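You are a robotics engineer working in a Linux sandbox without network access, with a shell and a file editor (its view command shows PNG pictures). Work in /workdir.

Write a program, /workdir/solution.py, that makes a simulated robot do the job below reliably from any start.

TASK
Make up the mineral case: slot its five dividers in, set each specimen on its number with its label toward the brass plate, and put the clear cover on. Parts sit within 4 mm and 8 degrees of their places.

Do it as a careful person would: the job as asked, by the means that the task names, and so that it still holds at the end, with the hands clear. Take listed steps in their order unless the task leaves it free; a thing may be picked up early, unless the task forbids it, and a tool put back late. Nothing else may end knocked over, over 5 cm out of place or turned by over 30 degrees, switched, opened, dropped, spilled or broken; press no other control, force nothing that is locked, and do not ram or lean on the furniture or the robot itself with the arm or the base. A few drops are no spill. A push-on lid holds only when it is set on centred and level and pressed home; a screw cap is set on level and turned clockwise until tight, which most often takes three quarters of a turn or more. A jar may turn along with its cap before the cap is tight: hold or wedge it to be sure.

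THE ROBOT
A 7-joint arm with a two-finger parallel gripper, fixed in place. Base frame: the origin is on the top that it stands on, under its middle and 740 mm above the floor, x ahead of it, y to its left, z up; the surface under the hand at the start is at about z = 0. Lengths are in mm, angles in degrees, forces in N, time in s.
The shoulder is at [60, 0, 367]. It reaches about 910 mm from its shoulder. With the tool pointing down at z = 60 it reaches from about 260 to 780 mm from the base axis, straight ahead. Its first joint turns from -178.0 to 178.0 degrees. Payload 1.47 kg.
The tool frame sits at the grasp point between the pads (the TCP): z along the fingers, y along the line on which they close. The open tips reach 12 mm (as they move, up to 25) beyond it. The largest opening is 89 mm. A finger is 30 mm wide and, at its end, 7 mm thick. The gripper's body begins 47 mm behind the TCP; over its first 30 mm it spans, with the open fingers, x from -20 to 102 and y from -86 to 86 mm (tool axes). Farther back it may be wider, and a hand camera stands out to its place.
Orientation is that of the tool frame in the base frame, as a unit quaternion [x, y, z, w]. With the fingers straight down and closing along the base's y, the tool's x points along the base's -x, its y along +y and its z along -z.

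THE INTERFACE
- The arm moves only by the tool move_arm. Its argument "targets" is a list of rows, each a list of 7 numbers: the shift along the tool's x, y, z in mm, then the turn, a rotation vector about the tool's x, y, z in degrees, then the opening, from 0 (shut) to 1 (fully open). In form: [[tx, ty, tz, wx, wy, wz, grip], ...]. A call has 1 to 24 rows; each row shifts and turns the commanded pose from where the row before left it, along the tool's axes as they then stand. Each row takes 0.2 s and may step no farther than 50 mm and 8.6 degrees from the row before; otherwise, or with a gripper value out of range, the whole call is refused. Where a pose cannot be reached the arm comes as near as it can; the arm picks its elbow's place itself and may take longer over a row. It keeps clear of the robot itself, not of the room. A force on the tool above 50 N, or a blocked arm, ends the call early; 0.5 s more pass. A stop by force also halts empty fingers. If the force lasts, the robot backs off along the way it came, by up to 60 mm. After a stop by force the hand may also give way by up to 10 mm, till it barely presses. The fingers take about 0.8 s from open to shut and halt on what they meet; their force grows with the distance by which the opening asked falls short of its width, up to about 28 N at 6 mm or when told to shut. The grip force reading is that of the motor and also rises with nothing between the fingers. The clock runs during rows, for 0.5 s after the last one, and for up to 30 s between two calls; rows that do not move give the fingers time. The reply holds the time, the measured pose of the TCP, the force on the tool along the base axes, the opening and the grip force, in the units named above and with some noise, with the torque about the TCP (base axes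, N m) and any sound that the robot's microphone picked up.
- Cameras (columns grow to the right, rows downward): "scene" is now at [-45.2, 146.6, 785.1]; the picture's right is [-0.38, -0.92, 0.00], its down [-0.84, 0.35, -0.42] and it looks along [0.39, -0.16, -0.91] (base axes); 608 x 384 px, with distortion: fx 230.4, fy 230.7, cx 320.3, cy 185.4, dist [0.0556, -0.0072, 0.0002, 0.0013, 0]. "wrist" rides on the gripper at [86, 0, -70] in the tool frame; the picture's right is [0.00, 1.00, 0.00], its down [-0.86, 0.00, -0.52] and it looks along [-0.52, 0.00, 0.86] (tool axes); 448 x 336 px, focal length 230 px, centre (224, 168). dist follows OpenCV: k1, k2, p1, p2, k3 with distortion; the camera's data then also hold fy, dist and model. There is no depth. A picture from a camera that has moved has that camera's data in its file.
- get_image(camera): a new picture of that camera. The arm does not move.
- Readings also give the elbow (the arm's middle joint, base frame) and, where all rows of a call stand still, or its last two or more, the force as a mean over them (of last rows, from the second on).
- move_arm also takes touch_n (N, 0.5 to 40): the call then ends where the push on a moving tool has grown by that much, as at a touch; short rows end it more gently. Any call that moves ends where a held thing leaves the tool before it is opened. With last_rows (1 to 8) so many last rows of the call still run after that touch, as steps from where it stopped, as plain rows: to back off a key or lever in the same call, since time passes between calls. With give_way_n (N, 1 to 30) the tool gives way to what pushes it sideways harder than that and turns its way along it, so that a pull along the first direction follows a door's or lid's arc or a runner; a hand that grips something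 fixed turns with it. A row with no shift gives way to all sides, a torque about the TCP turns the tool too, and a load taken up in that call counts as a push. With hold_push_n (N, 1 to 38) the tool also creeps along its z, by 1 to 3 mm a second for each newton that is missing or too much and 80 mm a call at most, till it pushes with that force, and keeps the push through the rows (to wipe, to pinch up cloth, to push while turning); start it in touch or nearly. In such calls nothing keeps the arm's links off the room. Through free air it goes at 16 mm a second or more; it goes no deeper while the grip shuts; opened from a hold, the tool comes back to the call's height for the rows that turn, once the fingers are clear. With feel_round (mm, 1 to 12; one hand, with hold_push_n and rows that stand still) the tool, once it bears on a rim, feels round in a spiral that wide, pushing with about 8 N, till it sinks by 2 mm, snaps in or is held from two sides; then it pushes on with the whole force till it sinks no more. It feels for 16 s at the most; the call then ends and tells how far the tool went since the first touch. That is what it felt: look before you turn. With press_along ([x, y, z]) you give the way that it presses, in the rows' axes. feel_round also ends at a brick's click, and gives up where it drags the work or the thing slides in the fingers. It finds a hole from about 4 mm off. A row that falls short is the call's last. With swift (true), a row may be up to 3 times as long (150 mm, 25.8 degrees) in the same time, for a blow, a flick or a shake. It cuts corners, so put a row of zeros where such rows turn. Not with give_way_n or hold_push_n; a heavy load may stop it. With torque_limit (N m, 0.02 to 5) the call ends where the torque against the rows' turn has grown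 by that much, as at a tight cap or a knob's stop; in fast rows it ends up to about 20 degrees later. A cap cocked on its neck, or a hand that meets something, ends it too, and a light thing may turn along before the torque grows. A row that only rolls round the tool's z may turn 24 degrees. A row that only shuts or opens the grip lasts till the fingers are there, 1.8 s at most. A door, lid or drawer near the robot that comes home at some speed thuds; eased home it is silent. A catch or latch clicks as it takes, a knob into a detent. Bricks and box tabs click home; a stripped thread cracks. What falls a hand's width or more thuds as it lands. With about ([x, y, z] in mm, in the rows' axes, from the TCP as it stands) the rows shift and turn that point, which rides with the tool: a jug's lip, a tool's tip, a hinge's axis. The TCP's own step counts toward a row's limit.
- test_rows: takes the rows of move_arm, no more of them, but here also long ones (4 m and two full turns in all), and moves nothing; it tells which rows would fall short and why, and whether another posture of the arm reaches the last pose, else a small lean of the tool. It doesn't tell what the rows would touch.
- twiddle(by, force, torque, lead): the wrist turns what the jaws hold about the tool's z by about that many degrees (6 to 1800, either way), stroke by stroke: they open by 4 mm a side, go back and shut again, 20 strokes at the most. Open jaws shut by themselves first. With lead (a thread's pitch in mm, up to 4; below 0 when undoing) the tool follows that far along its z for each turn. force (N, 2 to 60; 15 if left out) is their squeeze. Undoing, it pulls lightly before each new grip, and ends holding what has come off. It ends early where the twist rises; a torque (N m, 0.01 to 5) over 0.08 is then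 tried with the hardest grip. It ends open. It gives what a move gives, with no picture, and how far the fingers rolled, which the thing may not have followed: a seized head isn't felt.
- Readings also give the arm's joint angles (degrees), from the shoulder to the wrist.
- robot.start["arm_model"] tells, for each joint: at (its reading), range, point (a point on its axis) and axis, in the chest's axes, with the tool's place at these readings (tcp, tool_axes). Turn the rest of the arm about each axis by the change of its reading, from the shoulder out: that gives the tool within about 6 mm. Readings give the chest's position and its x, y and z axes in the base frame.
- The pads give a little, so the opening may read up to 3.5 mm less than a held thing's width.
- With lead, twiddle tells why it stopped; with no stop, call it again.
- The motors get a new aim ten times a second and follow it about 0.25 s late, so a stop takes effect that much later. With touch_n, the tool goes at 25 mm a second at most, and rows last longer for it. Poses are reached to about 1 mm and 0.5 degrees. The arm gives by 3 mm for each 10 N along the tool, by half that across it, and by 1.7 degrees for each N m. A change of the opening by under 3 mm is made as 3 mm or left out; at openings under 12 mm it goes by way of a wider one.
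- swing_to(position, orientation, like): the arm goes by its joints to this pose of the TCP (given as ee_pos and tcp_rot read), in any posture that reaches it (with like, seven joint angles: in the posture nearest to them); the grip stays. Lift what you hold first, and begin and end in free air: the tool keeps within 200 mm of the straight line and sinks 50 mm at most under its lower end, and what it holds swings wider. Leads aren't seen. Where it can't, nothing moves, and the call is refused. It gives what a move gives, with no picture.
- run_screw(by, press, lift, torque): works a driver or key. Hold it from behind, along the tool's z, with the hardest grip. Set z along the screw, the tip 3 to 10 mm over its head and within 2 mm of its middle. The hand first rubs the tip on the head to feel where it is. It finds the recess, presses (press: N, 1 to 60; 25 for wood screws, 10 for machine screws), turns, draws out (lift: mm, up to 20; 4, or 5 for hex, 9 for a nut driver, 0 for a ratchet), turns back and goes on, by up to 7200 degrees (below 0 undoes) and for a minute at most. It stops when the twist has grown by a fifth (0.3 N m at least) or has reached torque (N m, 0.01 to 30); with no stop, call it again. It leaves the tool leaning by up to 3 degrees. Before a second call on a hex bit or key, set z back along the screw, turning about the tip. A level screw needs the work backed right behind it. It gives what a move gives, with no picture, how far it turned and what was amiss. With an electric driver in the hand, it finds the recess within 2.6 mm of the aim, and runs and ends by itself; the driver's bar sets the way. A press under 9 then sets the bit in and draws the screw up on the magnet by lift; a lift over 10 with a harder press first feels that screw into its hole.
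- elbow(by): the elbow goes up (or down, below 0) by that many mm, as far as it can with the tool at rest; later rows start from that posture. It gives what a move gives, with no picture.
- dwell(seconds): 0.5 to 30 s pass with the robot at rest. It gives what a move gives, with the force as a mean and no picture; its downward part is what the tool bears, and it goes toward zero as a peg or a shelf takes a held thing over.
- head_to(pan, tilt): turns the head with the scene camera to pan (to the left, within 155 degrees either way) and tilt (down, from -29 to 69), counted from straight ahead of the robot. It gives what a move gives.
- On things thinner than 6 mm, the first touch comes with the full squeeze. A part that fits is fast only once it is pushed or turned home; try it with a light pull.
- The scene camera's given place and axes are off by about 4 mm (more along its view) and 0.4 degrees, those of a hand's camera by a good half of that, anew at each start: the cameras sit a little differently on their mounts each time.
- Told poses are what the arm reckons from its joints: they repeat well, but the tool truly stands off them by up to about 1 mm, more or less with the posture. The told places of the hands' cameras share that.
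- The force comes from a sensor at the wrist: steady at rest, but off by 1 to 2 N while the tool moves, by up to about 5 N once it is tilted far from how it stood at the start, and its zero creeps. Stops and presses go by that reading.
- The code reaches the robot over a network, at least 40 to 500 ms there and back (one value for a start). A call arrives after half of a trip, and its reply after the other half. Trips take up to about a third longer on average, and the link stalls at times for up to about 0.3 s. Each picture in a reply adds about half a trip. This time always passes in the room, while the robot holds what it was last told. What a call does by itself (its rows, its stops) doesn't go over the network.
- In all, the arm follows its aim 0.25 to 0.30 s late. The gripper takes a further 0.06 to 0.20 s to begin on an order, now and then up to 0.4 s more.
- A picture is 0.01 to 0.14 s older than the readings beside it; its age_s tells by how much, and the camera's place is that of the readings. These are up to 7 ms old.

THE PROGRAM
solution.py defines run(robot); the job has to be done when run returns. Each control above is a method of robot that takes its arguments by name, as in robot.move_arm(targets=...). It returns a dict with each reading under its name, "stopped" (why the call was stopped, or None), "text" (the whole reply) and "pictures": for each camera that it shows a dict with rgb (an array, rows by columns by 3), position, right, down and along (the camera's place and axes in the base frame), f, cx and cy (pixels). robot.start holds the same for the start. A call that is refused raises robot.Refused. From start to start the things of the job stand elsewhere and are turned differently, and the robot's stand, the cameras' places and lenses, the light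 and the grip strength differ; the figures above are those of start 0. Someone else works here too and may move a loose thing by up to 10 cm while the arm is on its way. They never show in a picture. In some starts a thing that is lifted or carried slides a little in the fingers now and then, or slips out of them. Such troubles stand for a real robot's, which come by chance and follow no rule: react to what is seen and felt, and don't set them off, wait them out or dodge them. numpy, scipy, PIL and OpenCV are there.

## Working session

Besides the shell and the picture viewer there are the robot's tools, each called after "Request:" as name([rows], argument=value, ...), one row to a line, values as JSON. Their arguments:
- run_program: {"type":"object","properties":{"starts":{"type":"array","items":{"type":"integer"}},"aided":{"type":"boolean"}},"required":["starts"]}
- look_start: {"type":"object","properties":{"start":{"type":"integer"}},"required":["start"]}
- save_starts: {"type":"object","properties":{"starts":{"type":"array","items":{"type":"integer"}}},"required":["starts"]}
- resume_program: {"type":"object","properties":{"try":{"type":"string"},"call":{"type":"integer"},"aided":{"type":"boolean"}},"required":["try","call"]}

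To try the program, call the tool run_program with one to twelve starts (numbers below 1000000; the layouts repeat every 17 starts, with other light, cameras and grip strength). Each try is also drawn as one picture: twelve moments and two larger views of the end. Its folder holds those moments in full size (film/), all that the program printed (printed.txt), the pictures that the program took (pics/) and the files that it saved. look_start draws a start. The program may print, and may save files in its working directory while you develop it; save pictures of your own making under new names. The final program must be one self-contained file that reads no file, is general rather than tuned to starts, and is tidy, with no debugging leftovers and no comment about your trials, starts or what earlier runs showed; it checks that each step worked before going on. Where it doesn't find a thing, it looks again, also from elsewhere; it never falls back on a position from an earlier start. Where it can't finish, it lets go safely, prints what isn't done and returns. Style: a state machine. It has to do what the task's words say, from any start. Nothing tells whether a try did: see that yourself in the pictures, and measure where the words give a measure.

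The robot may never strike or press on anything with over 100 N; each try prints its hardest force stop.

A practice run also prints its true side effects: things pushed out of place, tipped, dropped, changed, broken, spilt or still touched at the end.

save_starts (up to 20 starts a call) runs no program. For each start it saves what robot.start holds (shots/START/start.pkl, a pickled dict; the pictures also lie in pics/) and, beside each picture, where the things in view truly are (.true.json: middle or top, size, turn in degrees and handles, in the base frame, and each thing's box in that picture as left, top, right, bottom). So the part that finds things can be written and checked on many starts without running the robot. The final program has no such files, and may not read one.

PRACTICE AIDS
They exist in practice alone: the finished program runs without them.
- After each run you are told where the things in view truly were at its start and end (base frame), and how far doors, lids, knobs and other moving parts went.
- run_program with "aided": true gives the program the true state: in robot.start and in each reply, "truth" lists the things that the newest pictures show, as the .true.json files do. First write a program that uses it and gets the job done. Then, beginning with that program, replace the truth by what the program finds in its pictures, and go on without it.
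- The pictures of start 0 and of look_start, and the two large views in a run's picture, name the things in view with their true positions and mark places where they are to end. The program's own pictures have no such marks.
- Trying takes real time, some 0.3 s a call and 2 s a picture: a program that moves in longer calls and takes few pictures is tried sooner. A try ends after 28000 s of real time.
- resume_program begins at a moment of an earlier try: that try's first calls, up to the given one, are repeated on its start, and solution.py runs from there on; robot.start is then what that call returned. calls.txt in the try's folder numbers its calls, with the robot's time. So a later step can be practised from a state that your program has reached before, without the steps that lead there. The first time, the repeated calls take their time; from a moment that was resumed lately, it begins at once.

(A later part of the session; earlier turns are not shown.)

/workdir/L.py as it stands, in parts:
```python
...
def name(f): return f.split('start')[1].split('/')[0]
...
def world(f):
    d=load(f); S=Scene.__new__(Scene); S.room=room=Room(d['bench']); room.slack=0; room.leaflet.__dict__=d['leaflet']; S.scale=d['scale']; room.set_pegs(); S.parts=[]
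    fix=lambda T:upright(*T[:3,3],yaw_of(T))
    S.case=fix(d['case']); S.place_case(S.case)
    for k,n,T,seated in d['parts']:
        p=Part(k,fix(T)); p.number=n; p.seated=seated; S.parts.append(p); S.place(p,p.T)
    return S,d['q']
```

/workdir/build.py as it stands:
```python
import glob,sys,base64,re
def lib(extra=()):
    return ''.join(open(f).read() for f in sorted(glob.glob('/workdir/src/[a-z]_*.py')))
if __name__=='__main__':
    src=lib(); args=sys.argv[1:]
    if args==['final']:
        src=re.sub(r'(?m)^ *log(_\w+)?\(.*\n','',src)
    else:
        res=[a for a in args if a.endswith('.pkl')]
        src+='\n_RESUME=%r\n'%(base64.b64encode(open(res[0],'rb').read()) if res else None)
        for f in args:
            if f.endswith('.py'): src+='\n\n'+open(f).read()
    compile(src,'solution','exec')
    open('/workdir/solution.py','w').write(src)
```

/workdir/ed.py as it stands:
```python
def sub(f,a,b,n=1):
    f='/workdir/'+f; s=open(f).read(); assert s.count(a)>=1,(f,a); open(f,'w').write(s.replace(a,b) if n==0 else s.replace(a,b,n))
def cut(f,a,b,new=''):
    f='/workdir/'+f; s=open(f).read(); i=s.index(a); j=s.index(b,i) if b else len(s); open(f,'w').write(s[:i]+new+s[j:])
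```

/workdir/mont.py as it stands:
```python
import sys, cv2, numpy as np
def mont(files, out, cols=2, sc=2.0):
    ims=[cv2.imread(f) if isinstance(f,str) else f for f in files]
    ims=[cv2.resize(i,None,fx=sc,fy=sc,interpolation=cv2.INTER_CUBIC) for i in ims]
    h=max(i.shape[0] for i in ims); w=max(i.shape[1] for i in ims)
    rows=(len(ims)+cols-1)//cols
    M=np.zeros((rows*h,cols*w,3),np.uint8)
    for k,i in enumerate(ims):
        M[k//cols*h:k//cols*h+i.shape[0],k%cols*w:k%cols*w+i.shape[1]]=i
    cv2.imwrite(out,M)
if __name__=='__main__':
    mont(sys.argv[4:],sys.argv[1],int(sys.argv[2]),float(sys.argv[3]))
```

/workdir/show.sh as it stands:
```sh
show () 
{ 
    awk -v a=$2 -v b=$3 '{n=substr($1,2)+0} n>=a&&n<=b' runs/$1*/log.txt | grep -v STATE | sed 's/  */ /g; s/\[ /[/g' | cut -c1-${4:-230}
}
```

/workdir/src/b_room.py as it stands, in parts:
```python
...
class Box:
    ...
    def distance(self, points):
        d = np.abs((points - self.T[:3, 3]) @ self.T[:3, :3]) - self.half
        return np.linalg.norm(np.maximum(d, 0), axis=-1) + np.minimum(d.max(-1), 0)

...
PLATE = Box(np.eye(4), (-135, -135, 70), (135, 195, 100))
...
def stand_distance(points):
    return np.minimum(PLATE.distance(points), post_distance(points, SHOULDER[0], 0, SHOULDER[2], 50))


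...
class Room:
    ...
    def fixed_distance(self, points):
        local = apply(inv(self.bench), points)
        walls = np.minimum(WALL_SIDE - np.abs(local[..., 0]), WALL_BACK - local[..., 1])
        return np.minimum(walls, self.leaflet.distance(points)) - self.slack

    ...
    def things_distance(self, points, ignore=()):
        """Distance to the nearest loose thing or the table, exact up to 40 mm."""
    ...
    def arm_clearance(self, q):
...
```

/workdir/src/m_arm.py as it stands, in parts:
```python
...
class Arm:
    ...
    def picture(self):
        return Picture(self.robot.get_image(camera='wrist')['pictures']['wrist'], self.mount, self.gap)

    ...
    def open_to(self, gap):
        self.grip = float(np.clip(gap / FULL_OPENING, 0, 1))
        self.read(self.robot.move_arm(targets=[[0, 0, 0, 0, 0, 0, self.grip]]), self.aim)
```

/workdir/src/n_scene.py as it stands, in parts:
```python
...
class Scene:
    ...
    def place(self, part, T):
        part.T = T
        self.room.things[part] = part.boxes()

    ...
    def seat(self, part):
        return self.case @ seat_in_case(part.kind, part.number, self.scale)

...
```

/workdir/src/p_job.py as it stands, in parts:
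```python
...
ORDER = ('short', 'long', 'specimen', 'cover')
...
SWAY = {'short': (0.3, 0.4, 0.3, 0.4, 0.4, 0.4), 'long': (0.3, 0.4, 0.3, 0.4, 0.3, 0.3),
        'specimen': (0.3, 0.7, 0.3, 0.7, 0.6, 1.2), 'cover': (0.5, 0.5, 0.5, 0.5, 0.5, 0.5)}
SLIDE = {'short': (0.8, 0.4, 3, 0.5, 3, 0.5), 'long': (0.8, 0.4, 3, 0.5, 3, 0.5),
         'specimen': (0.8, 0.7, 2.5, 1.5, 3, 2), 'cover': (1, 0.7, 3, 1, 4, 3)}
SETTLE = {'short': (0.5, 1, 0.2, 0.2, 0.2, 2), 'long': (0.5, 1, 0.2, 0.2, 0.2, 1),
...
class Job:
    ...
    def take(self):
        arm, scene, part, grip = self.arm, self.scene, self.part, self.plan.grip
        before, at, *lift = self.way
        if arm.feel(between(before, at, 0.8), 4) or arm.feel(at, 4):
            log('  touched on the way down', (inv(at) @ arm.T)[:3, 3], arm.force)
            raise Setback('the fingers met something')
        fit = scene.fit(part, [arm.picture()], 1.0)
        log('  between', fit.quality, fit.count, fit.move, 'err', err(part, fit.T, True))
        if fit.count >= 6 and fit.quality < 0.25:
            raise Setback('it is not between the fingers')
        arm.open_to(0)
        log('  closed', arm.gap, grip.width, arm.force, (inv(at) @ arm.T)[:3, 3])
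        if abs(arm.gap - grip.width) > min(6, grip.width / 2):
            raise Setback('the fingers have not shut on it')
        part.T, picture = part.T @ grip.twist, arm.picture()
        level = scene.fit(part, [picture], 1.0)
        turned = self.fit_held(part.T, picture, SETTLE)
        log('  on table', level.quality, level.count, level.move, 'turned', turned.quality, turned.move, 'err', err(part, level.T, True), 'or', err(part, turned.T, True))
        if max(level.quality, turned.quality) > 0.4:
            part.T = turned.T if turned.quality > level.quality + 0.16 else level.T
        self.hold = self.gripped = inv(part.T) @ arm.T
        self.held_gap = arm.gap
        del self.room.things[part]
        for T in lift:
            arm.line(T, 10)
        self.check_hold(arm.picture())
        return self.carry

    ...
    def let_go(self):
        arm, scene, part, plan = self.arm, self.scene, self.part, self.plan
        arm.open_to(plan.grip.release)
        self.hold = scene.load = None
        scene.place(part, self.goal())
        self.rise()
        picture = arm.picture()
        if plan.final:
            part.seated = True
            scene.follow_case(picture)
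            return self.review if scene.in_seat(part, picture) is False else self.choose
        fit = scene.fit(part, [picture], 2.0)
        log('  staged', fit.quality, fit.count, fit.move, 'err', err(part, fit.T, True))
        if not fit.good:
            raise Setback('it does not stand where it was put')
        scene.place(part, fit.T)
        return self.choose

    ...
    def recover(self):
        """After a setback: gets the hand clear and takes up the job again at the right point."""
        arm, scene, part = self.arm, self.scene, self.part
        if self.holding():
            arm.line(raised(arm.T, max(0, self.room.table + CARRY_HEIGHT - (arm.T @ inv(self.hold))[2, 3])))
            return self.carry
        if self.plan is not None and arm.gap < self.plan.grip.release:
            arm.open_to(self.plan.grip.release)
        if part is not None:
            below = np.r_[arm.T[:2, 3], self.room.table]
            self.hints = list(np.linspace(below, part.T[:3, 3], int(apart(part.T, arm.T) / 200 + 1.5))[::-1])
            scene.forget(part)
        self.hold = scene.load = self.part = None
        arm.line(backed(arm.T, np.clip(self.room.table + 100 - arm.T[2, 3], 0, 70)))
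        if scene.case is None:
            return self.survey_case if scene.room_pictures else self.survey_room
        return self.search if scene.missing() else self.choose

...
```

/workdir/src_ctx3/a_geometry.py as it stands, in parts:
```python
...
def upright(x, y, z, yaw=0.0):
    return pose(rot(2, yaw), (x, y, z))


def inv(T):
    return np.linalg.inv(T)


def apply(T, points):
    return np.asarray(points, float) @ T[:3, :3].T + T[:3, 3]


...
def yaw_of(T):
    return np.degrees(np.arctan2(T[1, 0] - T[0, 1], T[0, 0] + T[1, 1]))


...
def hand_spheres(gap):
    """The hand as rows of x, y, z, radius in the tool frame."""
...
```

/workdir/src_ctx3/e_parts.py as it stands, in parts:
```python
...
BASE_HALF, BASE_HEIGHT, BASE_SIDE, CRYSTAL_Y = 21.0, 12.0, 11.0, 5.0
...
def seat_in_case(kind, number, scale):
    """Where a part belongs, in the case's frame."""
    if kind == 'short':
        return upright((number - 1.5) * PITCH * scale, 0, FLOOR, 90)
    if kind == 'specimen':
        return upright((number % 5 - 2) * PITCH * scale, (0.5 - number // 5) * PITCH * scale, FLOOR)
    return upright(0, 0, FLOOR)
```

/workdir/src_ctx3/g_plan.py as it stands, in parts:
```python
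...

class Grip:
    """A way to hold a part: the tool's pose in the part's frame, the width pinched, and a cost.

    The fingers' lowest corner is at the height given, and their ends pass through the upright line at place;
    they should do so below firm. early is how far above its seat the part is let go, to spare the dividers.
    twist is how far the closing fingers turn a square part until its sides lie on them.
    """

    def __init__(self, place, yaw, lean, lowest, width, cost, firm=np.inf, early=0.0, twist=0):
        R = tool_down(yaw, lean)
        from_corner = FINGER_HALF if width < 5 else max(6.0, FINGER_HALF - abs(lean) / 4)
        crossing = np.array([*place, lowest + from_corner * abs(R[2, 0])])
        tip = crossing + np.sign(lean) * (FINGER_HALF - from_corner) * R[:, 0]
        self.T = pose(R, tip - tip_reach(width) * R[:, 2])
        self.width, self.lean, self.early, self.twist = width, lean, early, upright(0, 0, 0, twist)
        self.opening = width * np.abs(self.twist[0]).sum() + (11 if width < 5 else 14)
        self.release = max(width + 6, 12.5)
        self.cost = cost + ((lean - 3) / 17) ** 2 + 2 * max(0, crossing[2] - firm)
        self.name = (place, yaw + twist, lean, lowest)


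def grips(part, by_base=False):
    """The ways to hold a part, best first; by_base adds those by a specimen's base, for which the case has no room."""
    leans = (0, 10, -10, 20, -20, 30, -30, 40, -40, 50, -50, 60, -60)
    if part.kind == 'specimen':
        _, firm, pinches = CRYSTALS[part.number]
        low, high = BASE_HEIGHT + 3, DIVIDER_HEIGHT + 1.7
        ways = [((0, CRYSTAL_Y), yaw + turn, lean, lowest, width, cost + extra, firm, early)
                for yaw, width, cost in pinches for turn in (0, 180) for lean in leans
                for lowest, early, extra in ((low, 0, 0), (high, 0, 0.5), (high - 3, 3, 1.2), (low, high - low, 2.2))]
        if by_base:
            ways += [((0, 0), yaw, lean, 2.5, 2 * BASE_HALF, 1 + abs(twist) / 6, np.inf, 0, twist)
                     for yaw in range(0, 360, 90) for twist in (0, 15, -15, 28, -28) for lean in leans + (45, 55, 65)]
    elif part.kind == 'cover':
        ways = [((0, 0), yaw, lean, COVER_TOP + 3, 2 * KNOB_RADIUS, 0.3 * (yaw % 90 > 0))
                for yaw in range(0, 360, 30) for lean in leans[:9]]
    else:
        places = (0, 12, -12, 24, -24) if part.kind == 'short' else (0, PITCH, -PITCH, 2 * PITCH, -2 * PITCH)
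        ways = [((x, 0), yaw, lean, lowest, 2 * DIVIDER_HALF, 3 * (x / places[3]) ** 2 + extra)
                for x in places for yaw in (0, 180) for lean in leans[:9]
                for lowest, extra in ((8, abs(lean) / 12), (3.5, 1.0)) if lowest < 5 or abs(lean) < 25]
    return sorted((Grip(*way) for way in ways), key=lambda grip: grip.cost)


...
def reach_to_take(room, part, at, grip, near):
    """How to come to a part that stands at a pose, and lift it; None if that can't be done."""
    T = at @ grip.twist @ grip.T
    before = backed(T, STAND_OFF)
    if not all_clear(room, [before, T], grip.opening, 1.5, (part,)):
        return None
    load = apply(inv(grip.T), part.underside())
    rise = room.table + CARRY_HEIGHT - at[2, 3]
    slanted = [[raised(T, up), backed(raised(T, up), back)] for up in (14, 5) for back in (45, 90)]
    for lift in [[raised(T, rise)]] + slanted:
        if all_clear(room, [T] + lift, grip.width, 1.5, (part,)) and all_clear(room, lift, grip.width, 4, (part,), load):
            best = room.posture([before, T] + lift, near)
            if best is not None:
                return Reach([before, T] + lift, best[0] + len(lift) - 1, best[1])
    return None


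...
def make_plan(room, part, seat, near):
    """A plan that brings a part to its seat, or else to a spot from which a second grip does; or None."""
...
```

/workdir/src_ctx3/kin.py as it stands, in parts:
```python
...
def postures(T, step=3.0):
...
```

View /workdir/view/a.png

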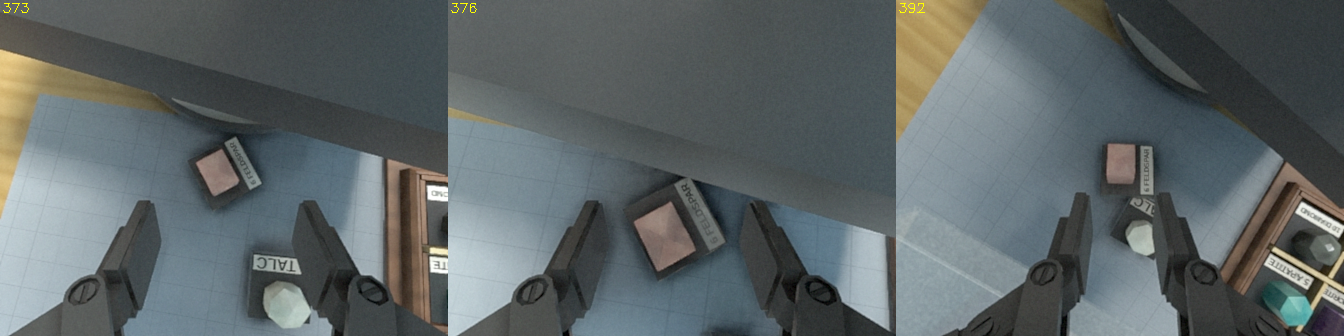

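```bash
cd /workdir && python3 - <<'EOF'
from ed import *
sub('src/g_plan.py',"    twist is how far the closing fingers turn a square part until its sides lie on them.\n","")
sub('src/g_plan.py',", early=0.0, twist=0):",", early=0.0):")
sub('src/g_plan.py',"""        self.width, self.lean, self.early, self.twist = width, lean, early, upright(0, 0, 0, twist)
        self.opening = width * np.abs(self.twist[0]).sum() + (11 if width < 5 else 14)
        self.release = max(width + 6, 12.5)
""","""        self.width, self.lean, self.early = width, lean, early
        self.opening, self.release = width + (11 if width < 5 else 14), loosened(width)
""")
sub('src/g_plan.py',"(place, yaw + twist, lean, lowest)","(place, yaw, lean, lowest)")
sub('src/g_plan.py',"class Grip:",'''def loosened(width):
    """The opening that lets go of a thing of this width."""
    return max(width + 6, 12.5)


class Grip:''')
cut('src/g_plan.py',"            ways += [((0, 0), yaw, lean, 2.5","    elif part.kind == 'cover'","""            ways += [((0, 0), yaw + askew, lean, 2.5, 2 * BASE_HALF + abs(askew) / 3, 1 + abs(askew) / 2)
                     for yaw in range(0, 360, 90) for askew in (0, 12, -12) for lean in leans + (45, 55, 65)]
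""")
sub('src/g_plan.py',"at @ grip.twist @ grip.T","at @ grip.T")
sub('src/p_job.py',"part.T, picture = part.T @ grip.twist, arm.picture()","picture = arm.picture()")
sub('src/p_job.py',"""        if self.plan is not None and arm.gap < self.plan.grip.release:
            arm.open_to(self.plan.grip.release)""","""        if arm.grip == 0:
            arm.open_to(loosened(arm.gap))""")
sub('src/p_job.py',"arm.open_to(plan.grip.release)\n        self.hold","arm.open_to(max(plan.grip.release, arm.gap + 5))\n        self.hold")
sub('src/p_job.py',"'cover': (0.5, 0.5, 0.5, 0.5, 0.5, 0.5)}","'cover': (0.5, 0.5, 0.6, 0.5, 1.5, 1.5)}")
sub('src/p_job.py',"'cover': (1, 0.7, 3, 1, 4, 3)}","'cover': (1, 0.7, 3, 1, 4, 4)}")
EOF
cat > t27.py <<'EOF'
from L import *
def plans(f):
    S,q=world(f); room=S.room; out=[]
    er=lambda k,n: PLATE.distance((S.case@seat_in_case(k,n,1.))[:3,3])
    for k in ORDER:
        if k=='short':
            for i,p in enumerate(p for p in S.parts if p.kind==k): p.number=i
        W=sorted([p for p in S.parts if p.kind==k],key=lambda p:er(k,p.number))
        while W:
            for p in W:
                pl=make_plan(room,p,S.seat(p),q)
                if pl: break
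                out.append('%s%d:none'%(k[:2],p.number))
            W.remove(p); S.place(p,S.seat(p))
            if pl and (pl.cost>7 or not pl.final): out.append('%s%d:%.0f/%d%s'%(k[:2],p.number,pl.cost,pl.grip.lean,'' if pl.final else 'S%d'%pl.grip.width))
    return ' '.join(out)
for r in sys.argv[1:]: print(r,plans(sorted(glob.glob('runs/'+r+'*/state*'))[0]),flush=True)
EOF
python3 t27.py 027_start127 027_start129 025_start118 025_start115 025_start114
```

```text
027_start127 sp9:8/-20 sp4:5/20S21 sp2:16/55S42 sp5:21/55S46
027_start129 sp9:9/10 sp2:14/45S42 sp5:15/40S46
025_start118 sp4:none sp4:none sp4:none sp2:12/50S42 sp4:none sp4:none sp4:none sp4:none
025_start115 sp4:9/-30
025_start114 sp9:11/30S23
```

```bash
cd /workdir && . ./show.sh; grep -E "specimen 5" runs/025_start118/log.txt | grep -E "plan|^\[78" | cut -c1-120; show 025_start118 300 317 150 | grep -E "closed|staged|hold"; cat > t26.py <<'EOF'
from L import *
S,q=world(sorted(glob.glob('runs/%s/state*'%sys.argv[1]))[5]); room=S.room
p=[p for p in S.parts if p.kind=='specimen' and p.number==int(sys.argv[2])][0]
print(p.T[:3,3],yaw_of(p.T),(inv(room.bench)@p.T)[:2,3],yaw_of(room.bench))
for g in grips(p,True):
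    if g.early or g.name[3]>16: continue
    T=p.T@g.T
    sp=hand_spheres(round(g.opening)); pts=apply(T,sp[:,:3]); r=sp[:,3]
    a=(stand_distance(pts)-r).min(); b=(room.fixed_distance(pts)-r).min(); c=(room.things_distance(pts,(p,))-r).min()
    Q=postures(T)
    if a>5 and b>0 and c>-3 and len(Q) and (ac:=room.arm_clearance(Q).max())>-10:
        print(g.name,round(g.opening),'stand %.0f wall %.0f things %.0f'%(a,b,c),round(ac),bool(reach_to_take(room,p,p.T,g,q)))
EOF
python3 t26.py 025_start118 4 | head -30
```

```text
[78]   specimen 5 (apatite) [602.3 533.7  -7.7] 48.80 1 [ 0.3  0.7  0.8 -0.2  0.   0. ]
[295] plan specimen 5 (apatite) ((0, 5.0), 135.5, 30, 15.0) 10.77 False
[316] plan specimen 5 (apatite) ((0, 5.0), 150, 10, 15.0) 1.75 True
[303] closed 23.20 28 [0. 0.4 0.5] [-0.2 0.6 -0.1]
[306] hold 0.68 14 [-0. 0.2 0. 0.1 -0.2 -0.1] slid 0.70 14 [-0.6 0.3 0.1 0.4 -2.1 0.3] gap 23.20 err [-0.4 0.1 0.3 -0.9 0. 0. ] then [-0.4 -0.2 0.3 -0
[309] hold 0.73 14 [0.1 -0.1 0. -0. -0.2 0. ] slid 0.74 14 [-0.4 -0. -0.1 0.1 -1.9 0.2] gap 23.20 err [-0.5 0.5 -0.1 -1. 0.1 0. ] then [-0.5 0.7 -0.1 
[316] staged 0.75 32 [-0.5 0.3 0.1 0. -0. -0.2] err [-0.4 0. 0.8 -0.2 0. 0. ]
[602.26 533.73  -7.68] 48.756340761101924 [-277.85  240.53] -93.32868696735922
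((0, 5.0), 210, 20, 15.0) 35 stand 498 wall 8 things 16 44 False
((0, 5.0), 150, 20, 15.0) 35 stand 481 wall 0 things 16 97 False
((0, 0), 180, 20, 2.5) 56 stand 480 wall 0 things 5 61 False
((0, 5.0), 30, -20, 15.0) 35 stand 468 wall 0 things 16 44 False
((0, 5.0), 330, -20, 15.0) 35 stand 436 wall 0 things 16 97 False
((0, 5.0), 150, 30, 15.0) 35 stand 462 wall 1 things 16 99 False
((0, 0), 0, -20, 2.5) 56 stand 434 wall 0 things 5 61 False
((0, 5.0), 330, -30, 15.0) 35 stand 428 wall 1 things 16 99 False
((0, 5.0), 150, 40, 15.0) 35 stand 437 wall 3 things 16 79 False
((0, 5.0), 330, -40, 15.0) 35 stand 424 wall 3 things 16 79 False
((0, 5.0), 150, 50, 15.0) 35 stand 413 wall 6 things 16 53 False
((0, 0), 192, 20, 2.5) 60 stand 486 wall 2 things 6 50 False
((0, 0), 12, -20, 2.5) 60 stand 444 wall 2 things 6 50 False
((0, 5.0), 330, -50, 15.0) 35 stand 413 wall 6 things -2 53 False
((0, 5.0), 150, 60, 15.0) 35 stand 394 wall 8 things 16 23 False
```

```bash
cd /workdir && python3 - <<'EOF'
from ed import *
sub('src/g_plan.py',"by_base","rough",0)
sub('src/g_plan.py',"rough adds those by a specimen's base, for which the case has no room.","rough adds some that will do to fetch a specimen from a tight spot.")
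sub('src/g_plan.py',"""for lean in leans + (45, 55, 65)]
""","""for lean in leans + (45, 55, 65)]
            ways += [((0, CRYSTAL_Y), yaw + turn, lean, low, width + 2, cost + 6, firm)
                     for yaw, width, cost in pinches for turn in (15, -15, 165, 195) for lean in leans + (55,)]
""")
EOF
cat > t28.py <<'EOF'
from L import *
rng=np.random.default_rng(0); tot=0; bad=[0,0]
for d in sorted(glob.glob('runs/02[45]*')+glob.glob('runs/019*')+['runs/027_start113']):
    S,q=world(sorted(glob.glob(d+'/state*'))[0]); room=S.room
    for p in S.parts:
        if p.kind!='specimen': continue
        x=p.T[:3,3]+(0,0,60); tot+=1
        if min(stand_distance(x),room.fixed_distance(x))>110 and np.hypot(x[0]-60,x[1])<720: continue
        r=[0,0]
        for yaw in range(0,90,15):
            T=p.T@upright(0,0,0,yaw+90*rng.integers(4))
            for i,sl in enumerate((0,-6)):
                room.slack=sl
                if any(reach_to_take(room,p,T,g,q) for g in grips(p,True)): break
                r[i]+=1; bad[i]+=1/6
        room.slack=0
        if r[0]: print(d[-3:],p,x[:2].round(),'stand %.0f fixed %.0f'%(stand_distance(x),room.fixed_distance(x)),r,flush=True)
print(tot,bad)
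EOF
python3 t27.py 025_start118; time python3 t28.py
```

```text
025_start118 sp4:12/30S23 sp2:12/50S42
110 specimen 3 (calcite) [-177. -117.] stand 46 fixed 120 [2, 2]
169 [0.3333333333333333, 0.3333333333333333]
real	0m48.345s
user	0m48.125s
sys	0m0.068s
```

```bash
cd /workdir && python3 build.py devwrap.py
```

```text
(no output)
```

Request:
run_program(starts=[119,120,121,122,123,124,125,126,131,132,133,135], aided=true)

```text
start 119: the program ran to its end; ended at 657 s after 423 calls; force stops 0; side effects: none; picture: runs/028_start119/film.png
truly, at the start (base frame, mm): mineral case middle [224.0, 26.0, 9.0], turned -93.0 degrees; short divider middle [413.0, 94.0, 9.0], turned 0.0 degrees; short divider middle [408.0, 66.0, 9.0], turned -2.0 degrees; short divider middle [414.0, -2.0, 9.0], turned -8.0 degrees; short divider middle [406.0, -115.0, 9.0], turned -3.0 degrees; long divider middle [335.0, 4.0, 9.0], turned -90.0 degrees; gypsum specimen middle [320.0, 374.0, 18.0], turned 73.0 degrees; fluorite specimen middle [81.0, 297.0, 17.0], turned -156.0 degrees; apatite specimen middle [360.0, 178.0, 18.0], turned 149.0 degrees; feldspar specimen middle [385.0, -179.0, 18.0], turned 42.0 degrees; quartz specimen middle [168.0, 440.0, 19.0], turned -51.0 degrees; topaz specimen middle [296.0, 300.0, 19.0], turned -89.0 degrees; corundum specimen middle [403.0, 405.0, 18.0], turned 73.0 degrees; diamond specimen middle [493.0, 291.0, 17.0], turned -119.0 degrees; case cover middle [371.0, -326.0, 33.0], turned -2.0 degrees; mineral leaflet middle [578.0, 35.0, 129.0], turned -89.0 degrees
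truly, at the end (base frame, mm): mineral case middle [224.0, 26.0, 9.0], turned -93.0 degrees; short divider middle [234.0, 98.0, 15.0], turned 177.0 degrees; short divider middle [231.0, 50.0, 15.0], turned -3.0 degrees; short divider middle [229.0, 2.0, 15.0], turned -3.0 degrees; short divider middle [226.0, -46.0, 15.0], turned -3.0 degrees; long divider middle [230.0, 26.0, 15.0], turned -93.0 degrees; talc specimen middle [259.0, 120.0, 24.0], turned -94.0 degrees; gypsum specimen middle [255.0, 73.0, 24.0], turned -92.0 degrees; calcite specimen middle [255.0, 24.0, 23.0], turned -93.0 degrees; fluorite specimen middle [252.0, -23.0, 23.0], turned -93.0 degrees; apatite specimen middle [249.0, -71.0, 24.0], turned -93.0 degrees; feldspar specimen middle [211.0, 123.0, 24.0], turned -93.0 degrees; quartz specimen middle [210.0, 76.0, 25.0], turned -93.0 degrees; topaz specimen middle [207.0, 27.0, 25.0], turned -93.0 degrees; corundum specimen middle [205.0, -21.0, 24.0], turned -93.0 degrees; diamond specimen middle [202.0, -69.0, 23.0], turned -93.0 degrees

start 120: the program ran to its end; ended at 748 s after 386 calls; force stops 0; side effects: none; picture: runs/028_start120/film.png
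truly, at the start (base frame, mm): mineral case middle [257.0, -208.0, 2.0], turned -89.0 degrees; short divider middle [420.0, -83.0, 2.0], turned -15.0 degrees; short divider middle [432.0, -183.0, 2.0], turned 1.0 degrees; short divider middle [424.0, -261.0, 2.0], turned -2.0 degrees; short divider middle [435.0, -303.0, 2.0], turned 1.0 degrees; long divider middle [355.0, -215.0, 2.0], turned -89.0 degrees; talc specimen middle [168.0, -421.0, 11.0], turned -14.0 degrees; gypsum specimen middle [371.0, 131.0, 11.0], turned 92.0 degrees; calcite specimen middle [173.0, -570.0, 10.0], turned -110.0 degrees; fluorite specimen middle [341.0, 322.0, 10.0], turned 69.0 degrees; apatite specimen middle [200.0, 17.0, 11.0], turned 176.0 degrees; feldspar specimen middle [393.0, -376.0, 11.0], turned 83.0 degrees; quartz specimen middle [382.0, 25.0, 12.0], turned 62.0 degrees; topaz specimen middle [416.0, 238.0, 12.0], turned 140.0 degrees; corundum specimen middle [300.0, 1.0, 11.0], turned -78.0 degrees; diamond specimen middle [517.0, 71.0, 9.0], turned -5.0 degrees
truly, at the end (base frame, mm): mineral case middle [257.0, -208.0, 2.0], turned -89.0 degrees; short divider middle [261.0, -135.0, 8.0], turned 1.0 degrees; short divider middle [262.0, -184.0, 8.0], turned 1.0 degrees; short divider middle [263.0, -232.0, 8.0], turned 1.0 degrees; short divider middle [264.0, -280.0, 8.0], turned 1.0 degrees; long divider middle [263.0, -208.0, 8.0], turned -89.0 degrees; talc specimen middle [285.0, -111.0, 17.0], turned -89.0 degrees; gypsum specimen middle [287.0, -159.0, 17.0], turned -89.0 degrees; calcite specimen middle [287.0, -208.0, 16.0], turned -89.0 degrees; fluorite specimen middle [288.0, -255.0, 16.0], turned -89.0 degrees; apatite specimen middle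 [290.0, -303.0, 17.0], turned -89.0 degrees; feldspar specimen middle [237.0, -112.0, 17.0], turned -89.0 degrees; quartz specimen middle [238.0, -160.0, 18.0], turned -89.0 degrees; topaz specimen middle [239.0, -207.0, 18.0], turned -89.0 degrees; corundum specimen middle [239.0, -256.0, 17.0], turned -89.0 degrees; diamond specimen middle [242.0, -304.0, 15.0], turned -89.0 degrees

start 121: the program ran to its end; ended at 669 s after 434 calls; force stops 0; side effects: none; picture: runs/028_start121/film.png
truly, at the start (base frame, mm): mineral case middle [211.0, 354.0, 8.0], turned -86.0 degrees; short divider middle [390.0, 343.0, 8.0], turned 1.0 degrees; short divider middle [400.0, 399.0, 8.0], turned 7.0 degrees; short divider middle [403.0, 290.0, 8.0], turned -1.0 degrees; short divider middle [410.0, 202.0, 8.0], turned -4.0 degrees; long divider middle [309.0, 343.0, 8.0], turned -91.0 degrees; talc specimen middle [374.0, 143.0, 17.0], turned -90.0 degrees; gypsum specimen middle [503.0, 551.0, 17.0], turned -13.0 degrees; calcite specimen middle [253.0, -93.0, 16.0], turned 178.0 degrees; fluorite specimen middle [251.0, 544.0, 16.0], turned -149.0 degrees; apatite specimen middle [85.0, 740.0, 17.0], turned -131.0 degrees; feldspar specimen middle [171.0, 118.0, 17.0], turned -77.0 degrees; quartz specimen middle [233.0, 638.0, 18.0], turned -7.0 degrees; topaz specimen middle [326.0, 666.0, 18.0], turned -56.0 degrees; corundum specimen middle [187.0, 783.0, 17.0], turned -84.0 degrees; diamond specimen middle [407.0, 484.0, 16.0], turned -170.0 degrees
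truly, at the end (base frame, mm): mineral case middle [210.0, 354.0, 8.0], turned -86.0 degrees; short divider middle [221.0, 283.0, 14.0], turned 4.0 degrees; short divider middle [215.0, 378.0, 14.0], turned 4.0 degrees; short divider middle [218.0, 331.0, 14.0], turned 4.0 degrees; short divider middle [212.0, 426.0, 14.0], turned 4.0 degrees; long divider middle [217.0, 355.0, 14.0], turned -86.0 degrees; talc specimen middle [234.0, 452.0, 23.0], turned -86.0 degrees; gypsum specimen middle [237.0, 404.0, 23.0], turned -86.0 degrees; calcite specimen middle [241.0, 356.0, 22.0], turned -86.0 degrees; fluorite specimen middle [243.0, 308.0, 22.0], turned -86.0 degrees; apatite specimen middle [246.0, 260.0, 23.0], turned -86.0 degrees; feldspar specimen middle [187.0, 450.0, 23.0], turned -87.0 degrees; quartz specimen middle [190.0, 402.0, 24.0], turned -86.0 degrees; topaz specimen middle [194.0, 353.0, 24.0], turned -85.0 degrees; corundum specimen middle [196.0, 305.0, 23.0], turned -84.0 degrees; diamond specimen middle [198.0, 257.0, 22.0], turned -85.0 degrees

start 122: the program ran to its end; ended at 702 s after 388 calls; force stops 0; side effects: none; picture: runs/028_start122/film.png
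truly, at the start (base frame, mm): mineral case middle [267.0, 138.0, 3.0], turned -101.0 degrees; short divider middle [433.0, 280.0, 3.0], turned -43.0 degrees; short divider middle [445.0, 91.0, 3.0], turned -14.0 degrees; short divider middle [481.0, 157.0, 3.0], turned -26.0 degrees; short divider middle [425.0, -63.0, 3.0], turned -13.0 degrees; long divider middle [367.0, 111.0, 3.0], turned -102.0 degrees; talc specimen middle [323.0, -94.0, 12.0], turned 119.0 degrees; gypsum specimen middle [507.0, 583.0, 12.0], turned 155.0 degrees; fluorite specimen middle [543.0, 292.0, 10.0], turned 113.0 degrees; apatite specimen middle [271.0, 384.0, 12.0], turned -4.0 degrees; feldspar specimen middle [249.0, -57.0, 12.0], turned -116.0 degrees; quartz specimen middle [165.0, 349.0, 13.0], turned -11.0 degrees; topaz specimen middle [349.0, 457.0, 12.0], turned 95.0 degrees; corundum specimen middle [522.0, 217.0, 11.0], turned 19.0 degrees; diamond specimen middle [492.0, 429.0, 10.0], turned 105.0 degrees; case cover middle [369.0, -297.0, 26.0], turned -113.0 degrees
truly, at the end (base frame, mm): mineral case middle [267.0, 138.0, 3.0], turned -101.0 degrees; short divider middle [278.0, 160.0, 8.0], turned -11.0 degrees; short divider middle [259.0, 67.0, 8.0], turned -11.0 degrees; short divider middle [269.0, 114.0, 8.0], turned -11.0 degrees; short divider middle [287.0, 207.0, 8.0], turned -11.0 degrees; long divider middle [273.0, 137.0, 8.0], turned -101.0 degrees; talc specimen middle [315.0, 225.0, 18.0], turned -101.0 degrees; gypsum specimen middle [306.0, 180.0, 18.0], turned -103.0 degrees; calcite specimen middle [297.0, 132.0, 16.0], turned -101.0 degrees; fluorite specimen middle [288.0, 86.0, 16.0], turned -102.0 degrees; apatite specimen middle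 [277.0, 38.0, 18.0], turned -102.0 degrees; feldspar specimen middle [270.0, 235.0, 18.0], turned -101.0 degrees; quartz specimen middle [260.0, 188.0, 19.0], turned -101.0 degrees; topaz specimen middle [250.0, 142.0, 18.0], turned -101.0 degrees; corundum specimen middle [240.0, 94.0, 17.0], turned -101.0 degrees; diamond specimen middle [231.0, 48.0, 16.0], turned -100.0 degrees

start 123: the program ran to its end; ended at 651 s after 395 calls; force stops 0; side effects: none; picture: runs/028_start123/film.png
truly, at the start (base frame, mm): mineral case middle [274.0, -149.0, 1.0], turned 176.0 degrees; short divider middle [466.0, -301.0, 1.0], turned -96.0 degrees; short divider middle [321.0, -372.0, 1.0], turned -95.0 degrees; short divider middle [288.0, -371.0, 1.0], turned -82.0 degrees; short divider middle [228.0, -371.0, 1.0], turned -82.0 degrees; long divider middle [307.0, -289.0, 1.0], turned -172.0 degrees; talc specimen middle [44.0, -184.0, 10.0], turned 30.0 degrees; gypsum specimen middle [455.0, -52.0, 10.0], turned 120.0 degrees; calcite specimen middle [-28.0, -260.0, 9.0], turned 58.0 degrees; fluorite specimen middle [633.0, -391.0, 9.0], turned -78.0 degrees; apatite specimen middle [513.0, 24.0, 10.0], turned -169.0 degrees; feldspar specimen middle [-187.0, -204.0, 10.0], turned 165.0 degrees; quartz specimen middle [713.0, -445.0, 11.0], turned 5.0 degrees; topaz specimen middle [530.0, -182.0, 11.0], turned -56.0 degrees; corundum specimen middle [547.0, -351.0, 10.0], turned -28.0 degrees; diamond specimen middle [737.0, -230.0, 9.0], turned -95.0 degrees
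truly, at the end (base frame, mm): mineral case middle [274.0, -149.0, 1.0], turned 176.0 degrees; short divider middle [346.0, -160.0, 7.0], turned -94.0 degrees; short divider middle [298.0, -157.0, 7.0], turned -94.0 degrees; short divider middle [250.0, -154.0, 7.0], turned -94.0 degrees; short divider middle [202.0, -151.0, 7.0], turned 86.0 degrees; long divider middle [274.0, -156.0, 7.0], turned 176.0 degrees; talc specimen middle [367.0, -186.0, 16.0], turned 177.0 degrees; gypsum specimen middle [320.0, -183.0, 16.0], turned 176.0 degrees; calcite specimen middle [273.0, -180.0, 15.0], turned 176.0 degrees; fluorite specimen middle [224.0, -177.0, 15.0], turned 175.0 degrees; apatite specimen middle [175.0, -178.0, 23.0], turned -4.0 degrees; feldspar specimen middle [371.0, -138.0, 16.0], turned 177.0 degrees; quartz specimen middle [323.0, -135.0, 17.0], turned 176.0 degrees; topaz specimen middle [274.0, -132.0, 17.0], turned 176.0 degrees; corundum specimen middle [227.0, -129.0, 16.0], turned 177.0 degrees; diamond specimen middle [179.0, -126.0, 15.0], turned 178.0 degrees

start 124: the program ran to its end; ended at 1788 s after 903 calls; force stops 4, the hardest at 77 N; side effects: none; picture: runs/028_start124/film.png
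truly, at the start (base frame, mm): mineral case middle [321.0, -166.0, 8.0], turned -45.0 degrees; short divider middle [433.0, 33.0, 8.0], turned 31.0 degrees; short divider middle [464.0, -17.0, 8.0], turned 31.0 degrees; short divider middle [495.0, -69.0, 8.0], turned 31.0 degrees; short divider middle [527.0, -119.0, 8.0], turned 31.0 degrees; long divider middle [413.0, -84.0, 8.0], turned -59.0 degrees; talc specimen middle [496.0, -501.0, 17.0], turned 147.0 degrees; gypsum specimen middle [214.0, 24.0, 17.0], turned 83.0 degrees; calcite specimen middle [575.0, -191.0, 16.0], turned -18.0 degrees; fluorite specimen middle [381.0, 259.0, 16.0], turned 44.0 degrees; apatite specimen middle [400.0, 65.0, 17.0], turned 128.0 degrees; feldspar specimen middle [377.0, -502.0, 17.0], turned 96.0 degrees; quartz specimen middle [363.0, 156.0, 18.0], turned -60.0 degrees; topaz specimen middle [157.0, -40.0, 18.0], turned -154.0 degrees; corundum specimen middle [297.0, 56.0, 17.0], turned -136.0 degrees; diamond specimen middle [183.0, 108.0, 16.0], turned 80.0 degrees
truly, at the end (base frame, mm): mineral case middle [316.0, -204.0, 8.0], turned -50.0 degrees; short divider middle [425.0, 49.0, 6.0], turned 37.0 degrees; short divider middle [274.0, -146.0, 14.0], turned 40.0 degrees; short divider middle [305.0, -182.0, 14.0], turned 40.0 degrees; short divider middle [336.0, -218.0, 14.0], turned 40.0 degrees; long divider middle [403.0, -66.0, 8.0], turned -59.0 degrees; talc specimen middle [494.0, -504.0, 17.0], turned 147.0 degrees; gypsum specimen middle [214.0, 24.0, 17.0], turned 83.0 degrees; fluorite specimen middle [381.0, 259.0, 16.0], turned 44.0 degrees; apatite specimen middle [400.0, 65.0, 17.0], turned 128.0 degrees; feldspar specimen middle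 [377.0, -502.0, 17.0], turned 96.0 degrees; quartz specimen middle [363.0, 156.0, 18.0], turned -60.0 degrees; topaz specimen middle [157.0, -40.0, 18.0], turned -154.0 degrees; corundum specimen middle [297.0, 56.0, 17.0], turned -136.0 degrees; diamond specimen middle [183.0, 108.0, 16.0], turned 80.0 degrees; case cover middle [794.0, -485.0, 32.0], turned -149.0 degrees
Not done: short dividers (1 not in place), long divider (1 not in place), specimens (10 not in place), cover (1 not in place)

start 125: the program ran to its end; ended at 650 s after 397 calls; force stops 0; side effects: none; picture: runs/028_start125/film.png
truly, at the start (base frame, mm): mineral case middle [238.0, 83.0, 5.0], turned -89.0 degrees; short divider middle [396.0, 231.0, 4.0], turned 15.0 degrees; short divider middle [431.0, 86.0, 4.0], turned -6.0 degrees; short divider middle [416.0, 36.0, 4.0], turned 13.0 degrees; short divider middle [430.0, -55.0, 4.0], turned -10.0 degrees; long divider middle [343.0, 80.0, 4.0], turned -89.0 degrees; talc specimen middle [258.0, -140.0, 13.0], turned -112.0 degrees; gypsum specimen middle [354.0, 400.0, 14.0], turned 7.0 degrees; calcite specimen middle [238.0, -278.0, 12.0], turned -11.0 degrees; fluorite specimen middle [222.0, 458.0, 12.0], turned -97.0 degrees; apatite specimen middle [271.0, 343.0, 14.0], turned 145.0 degrees; feldspar specimen middle [91.0, -158.0, 14.0], turned -6.0 degrees; quartz specimen middle [488.0, 451.0, 15.0], turned -10.0 degrees; topaz specimen middle [394.0, 304.0, 14.0], turned 144.0 degrees; corundum specimen middle [78.0, 236.0, 13.0], turned 79.0 degrees; diamond specimen middle [450.0, 538.0, 12.0], turned -172.0 degrees
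truly, at the end (base frame, mm): mineral case middle [238.0, 83.0, 5.0], turned -89.0 degrees; short divider middle [243.0, 155.0, 10.0], turned 1.0 degrees; short divider middle [244.0, 59.0, 10.0], turned -179.0 degrees; short divider middle [243.0, 107.0, 10.0], turned 1.0 degrees; short divider middle [245.0, 12.0, 10.0], turned 1.0 degrees; long divider middle [244.0, 83.0, 10.0], turned -89.0 degrees; talc specimen middle [268.0, 179.0, 19.0], turned -89.0 degrees; gypsum specimen middle [268.0, 131.0, 20.0], turned -90.0 degrees; calcite specimen middle [268.0, 84.0, 18.0], turned -89.0 degrees; fluorite specimen middle [268.0, 35.0, 18.0], turned -89.0 degrees; apatite specimen middle [270.0, -13.0, 20.0], turned -90.0 degrees; feldspar specimen middle [218.0, 179.0, 20.0], turned -89.0 degrees; quartz specimen middle [219.0, 131.0, 21.0], turned -89.0 degrees; topaz specimen middle [221.0, 83.0, 20.0], turned -89.0 degrees; corundum specimen middle [221.0, 34.0, 19.0], turned -90.0 degrees; diamond specimen middle [223.0, -14.0, 18.0], turned -89.0 degrees

start 126: the program ran to its end; ended at 648 s after 439 calls; force stops 0; side effects: none; picture: runs/028_start126/film.png
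truly, at the start (base frame, mm): mineral case middle [312.0, 36.0, 5.0], turned -145.0 degrees; short divider middle [513.0, -32.0, 5.0], turned -31.0 degrees; short divider middle [471.0, -96.0, 5.0], turned -41.0 degrees; short divider middle [361.0, -197.0, 5.0], turned -55.0 degrees; short divider middle [377.0, -144.0, 5.0], turned -67.0 degrees; long divider middle [489.0, 41.0, 5.0], turned -133.0 degrees; gypsum specimen middle [579.0, 35.0, 14.0], turned -103.0 degrees; fluorite specimen middle [461.0, 268.0, 13.0], turned -140.0 degrees; apatite specimen middle [637.0, 117.0, 14.0], turned -175.0 degrees; feldspar specimen middle [174.0, -110.0, 14.0], turned -13.0 degrees; quartz specimen middle [483.0, 355.0, 15.0], turned -28.0 degrees; topaz specimen middle [578.0, 269.0, 15.0], turned -74.0 degrees; corundum specimen middle [768.0, -73.0, 14.0], turned -115.0 degrees; diamond specimen middle [736.0, 161.0, 13.0], turned -24.0 degrees; case cover middle [226.0, -321.0, 29.0], turned -140.0 degrees; mineral leaflet middle [577.0, -254.0, 119.0], turned -139.0 degrees
truly, at the end (base frame, mm): mineral case middle [312.0, 36.0, 5.0], turned -145.0 degrees; short divider middle [336.0, 45.0, 11.0], turned -55.0 degrees; short divider middle [297.0, 17.0, 11.0], turned -55.0 degrees; short divider middle [375.0, 72.0, 11.0], turned -55.0 degrees; short divider middle [257.0, -11.0, 11.0], turned -55.0 degrees; long divider middle [316.0, 30.0, 11.0], turned -145.0 degrees; talc specimen middle [409.0, 66.0, 20.0], turned -144.0 degrees; gypsum specimen middle [369.0, 38.0, 20.0], turned -144.0 degrees; calcite specimen middle [330.0, 12.0, 19.0], turned -145.0 degrees; fluorite specimen middle [290.0, -18.0, 19.0], turned 126.0 degrees; apatite specimen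 middle [251.0, -44.0, 20.0], turned -145.0 degrees; feldspar specimen middle [381.0, 105.0, 20.0], turned -144.0 degrees; quartz specimen middle [343.0, 78.0, 21.0], turned -144.0 degrees; topaz specimen middle [303.0, 50.0, 21.0], turned -145.0 degrees; corundum specimen middle [263.0, 23.0, 20.0], turned -143.0 degrees; diamond specimen middle [223.0, -6.0, 19.0], turned -145.0 degrees

start 131: the program ran to its end; ended at 1754 s after 1166 calls; force stops 0; side effects: none; picture: runs/028_start131/film.png
truly, at the start (base frame, mm): mineral case middle [197.0, 220.0, 9.0], turned -82.0 degrees; short divider middle [389.0, 324.0, 8.0], turned 6.0 degrees; short divider middle [386.0, 283.0, 8.0], turned -3.0 degrees; short divider middle [401.0, 228.0, 8.0], turned 6.0 degrees; short divider middle [357.0, 112.0, 8.0], turned -12.0 degrees; long divider middle [302.0, 299.0, 8.0], turned -85.0 degrees; talc specimen middle [409.0, 56.0, 18.0], turned -49.0 degrees; gypsum specimen middle [139.0, 618.0, 18.0], turned 25.0 degrees; calcite specimen middle [324.0, 48.0, 16.0], turned 97.0 degrees; fluorite specimen middle [311.0, 693.0, 16.0], turned 60.0 degrees; apatite specimen middle [203.0, 428.0, 18.0], turned 46.0 degrees; feldspar specimen middle [182.0, -127.0, 18.0], turned -165.0 degrees; quartz specimen middle [41.0, 622.0, 19.0], turned -68.0 degrees; topaz specimen middle [402.0, 593.0, 18.0], turned -147.0 degrees; corundum specimen middle [370.0, 464.0, 17.0], turned -57.0 degrees; diamond specimen middle [288.0, 773.0, 16.0], turned 62.0 degrees
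truly, at the end (base frame, mm): mineral case middle [197.0, 220.0, 9.0], turned -82.0 degrees; short divider middle [61.0, 505.0, 8.0], turned 0.0 degrees; short divider middle [205.0, 210.0, 20.0], turned 8.0 degrees; short divider middle [12.0, 409.0, 8.0], turned 0.0 degrees; short divider middle [207.0, 198.0, 14.0], turned 8.0 degrees; long divider middle [302.0, 299.0, 8.0], turned -85.0 degrees; talc specimen middle [409.0, 56.0, 18.0], turned -49.0 degrees; gypsum specimen middle [139.0, 618.0, 18.0], turned 25.0 degrees; fluorite specimen middle [311.0, 693.0, 16.0], turned 60.0 degrees; apatite specimen middle [203.0, 428.0, 18.0], turned 46.0 degrees; feldspar specimen middle [182.0, -127.0, 18.0], turned -165.0 degrees; quartz specimen middle [41.0, 622.0, 19.0], turned -68.0 degrees; topaz specimen middle [402.0, 593.0, 18.0], turned -147.0 degrees; corundum specimen middle [370.0, 464.0, 17.0], turned -57.0 degrees; diamond specimen middle [288.0, 773.0, 16.0], turned 62.0 degrees; case cover middle [451.0, -115.0, 32.0], turned 8.0 degrees
Not done: short dividers (4 not in place), long divider (1 not in place), specimens (10 not in place), cover (1 not in place)

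start 132: the program ran to its end; ended at 643 s after 385 calls; force stops 0; side effects: none; picture: runs/028_start132/film.png
truly, at the start (base frame, mm): mineral case middle [297.0, -159.0, 3.0], turned -53.0 degrees; short divider middle [322.0, 57.0, 2.0], turned 19.0 degrees; short divider middle [439.0, 42.0, 2.0], turned 65.0 degrees; short divider middle [470.0, -53.0, 2.0], turned 44.0 degrees; short divider middle [538.0, -171.0, 2.0], turned 30.0 degrees; long divider middle [396.0, -100.0, 2.0], turned -59.0 degrees; talc specimen middle [366.0, -346.0, 12.0], turned 21.0 degrees; gypsum specimen middle [305.0, 344.0, 12.0], turned 165.0 degrees; calcite specimen middle [545.0, -450.0, 10.0], turned 51.0 degrees; fluorite specimen middle [212.0, 256.0, 10.0], turned -94.0 degrees; apatite specimen middle [164.0, -9.0, 12.0], turned -69.0 degrees; feldspar specimen middle [427.0, -438.0, 12.0], turned 47.0 degrees; quartz specimen middle [406.0, 102.0, 13.0], turned -144.0 degrees; topaz specimen middle [332.0, 203.0, 12.0], turned 95.0 degrees; corundum specimen middle [456.0, 187.0, 11.0], turned 156.0 degrees; diamond specimen middle [136.0, 331.0, 10.0], turned -14.0 degrees
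truly, at the end (base frame, mm): mineral case middle [297.0, -158.0, 3.0], turned -53.0 degrees; short divider middle [259.0, -97.0, 8.0], turned 37.0 degrees; short divider middle [345.0, -213.0, 8.0], turned 37.0 degrees; short divider middle [287.0, -135.0, 8.0], turned 37.0 degrees; short divider middle [316.0, -174.0, 8.0], turned 37.0 degrees; long divider middle [302.0, -155.0, 8.0], turned -53.0 degrees; talc specimen middle [264.0, -63.0, 18.0], turned -53.0 degrees; gypsum specimen middle [293.0, -102.0, 18.0], turned -53.0 degrees; calcite specimen middle [320.0, -141.0, 16.0], turned -53.0 degrees; fluorite specimen middle [350.0, -180.0, 16.0], turned -53.0 degrees; apatite specimen middle [379.0, -218.0, 18.0], turned -53.0 degrees; feldspar specimen middle [226.0, -92.0, 18.0], turned -54.0 degrees; quartz specimen middle [255.0, -130.0, 19.0], turned -54.0 degrees; topaz specimen middle [283.0, -169.0, 18.0], turned -53.0 degrees; corundum specimen middle [311.0, -207.0, 17.0], turned -54.0 degrees; diamond specimen middle [341.0, -246.0, 16.0], turned -52.0 degrees

start 133: the program ran to its end; ended at 637 s after 390 calls; force stops 0; side effects: none; picture: runs/028_start133/film.png
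truly, at the start (base frame, mm): mineral case middle [211.0, -139.0, 8.0], turned -122.0 degrees; short divider middle [349.0, -11.0, 7.0], turned -23.0 degrees; short divider middle [342.0, -244.0, 7.0], turned -37.0 degrees; short divider middle [356.0, -203.0, 7.0], turned -7.0 degrees; short divider middle [311.0, -300.0, 7.0], turned -27.0 degrees; long divider middle [277.0, -213.0, 7.0], turned -120.0 degrees; talc specimen middle [92.0, -389.0, 17.0], turned 12.0 degrees; gypsum specimen middle [584.0, 180.0, 17.0], turned -128.0 degrees; calcite specimen middle [-106.0, -389.0, 15.0], turned -95.0 degrees; fluorite specimen middle [356.0, 217.0, 15.0], turned -59.0 degrees; apatite specimen middle [450.0, 51.0, 17.0], turned 112.0 degrees; feldspar specimen middle [248.0, -381.0, 17.0], turned 101.0 degrees; quartz specimen middle [289.0, 75.0, 18.0], turned -129.0 degrees; topaz specimen middle [598.0, 4.0, 17.0], turned 4.0 degrees; corundum specimen middle [426.0, -123.0, 16.0], turned -131.0 degrees; diamond specimen middle [454.0, 195.0, 15.0], turned -57.0 degrees
truly, at the end (base frame, mm): mineral case middle [210.0, -139.0, 8.0], turned -122.0 degrees; short divider middle [229.0, -122.0, 13.0], turned -32.0 degrees; short divider middle [254.0, -81.0, 13.0], turned 148.0 degrees; short divider middle [203.0, -162.0, 13.0], turned -32.0 degrees; short divider middle [177.0, -203.0, 13.0], turned -32.0 degrees; long divider middle [216.0, -142.0, 13.0], turned -122.0 degrees; talc specimen middle [286.0, -75.0, 23.0], turned -122.0 degrees; gypsum specimen middle [261.0, -114.0, 23.0], turned -122.0 degrees; calcite specimen middle [236.0, -155.0, 21.0], turned -122.0 degrees; fluorite specimen middle [211.0, -195.0, 21.0], turned -123.0 degrees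; apatite specimen middle [186.0, -236.0, 23.0], turned -122.0 degrees; feldspar specimen middle [248.0, -48.0, 23.0], turned -123.0 degrees; quartz specimen middle [222.0, -89.0, 24.0], turned -122.0 degrees; topaz specimen middle [195.0, -130.0, 23.0], turned -122.0 degrees; corundum specimen middle [170.0, -171.0, 22.0], turned -122.0 degrees; diamond specimen middle [145.0, -211.0, 21.0], turned -122.0 degrees

start 135: the program ran to its end; ended at 661 s after 424 calls; force stops 0; side effects: none; picture: runs/028_start135/film.png
truly, at the start (base frame, mm): mineral case middle [236.0, 275.0, 1.0], turned -88.0 degrees; short divider middle [450.0, 364.0, 1.0], turned -3.0 degrees; short divider middle [444.0, 282.0, 1.0], turned 4.0 degrees; short divider middle [434.0, 223.0, 1.0], turned 0.0 degrees; short divider middle [438.0, 184.0, 1.0], turned -3.0 degrees; long divider middle [351.0, 287.0, 1.0], turned -97.0 degrees; talc specimen middle [410.0, 126.0, 10.0], turned 131.0 degrees; gypsum specimen middle [289.0, 602.0, 10.0], turned -177.0 degrees; calcite specimen middle [127.0, -160.0, 9.0], turned -85.0 degrees; fluorite specimen middle [407.0, 548.0, 9.0], turned 91.0 degrees; apatite specimen middle [512.0, 515.0, 10.0], turned 56.0 degrees; feldspar specimen middle [290.0, 63.0, 10.0], turned 100.0 degrees; quartz specimen middle [439.0, 414.0, 11.0], turned 47.0 degrees; topaz specimen middle [490.0, 600.0, 11.0], turned -112.0 degrees; corundum specimen middle [313.0, 461.0, 10.0], turned 146.0 degrees; diamond specimen middle [226.0, 727.0, 9.0], turned 63.0 degrees
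truly, at the end (base frame, mm): mineral case middle [237.0, 275.0, 1.0], turned -87.0 degrees; short divider middle [242.0, 299.0, 7.0], turned 2.0 degrees; short divider middle [244.0, 251.0, 7.0], turned 3.0 degrees; short divider middle [246.0, 203.0, 7.0], turned 3.0 degrees; short divider middle [240.0, 347.0, 7.0], turned 2.0 degrees; long divider middle [243.0, 275.0, 7.0], turned -88.0 degrees; talc specimen middle [263.0, 371.0, 16.0], turned -87.0 degrees; gypsum specimen middle [264.0, 324.0, 16.0], turned -87.0 degrees; calcite specimen middle [267.0, 276.0, 15.0], turned -87.0 degrees; fluorite specimen middle [269.0, 228.0, 15.0], turned -87.0 degrees; apatite specimen middle [271.0, 180.0, 16.0], turned -87.0 degrees; feldspar specimen middle [215.0, 370.0, 16.0], turned -87.0 degrees; quartz specimen middle [217.0, 322.0, 17.0], turned -88.0 degrees; topaz specimen middle [220.0, 275.0, 17.0], turned -86.0 degrees; corundum specimen middle [220.0, 226.0, 16.0], turned -87.0 degrees; diamond specimen middle [224.0, 177.0, 15.0], turned -88.0 degrees
```

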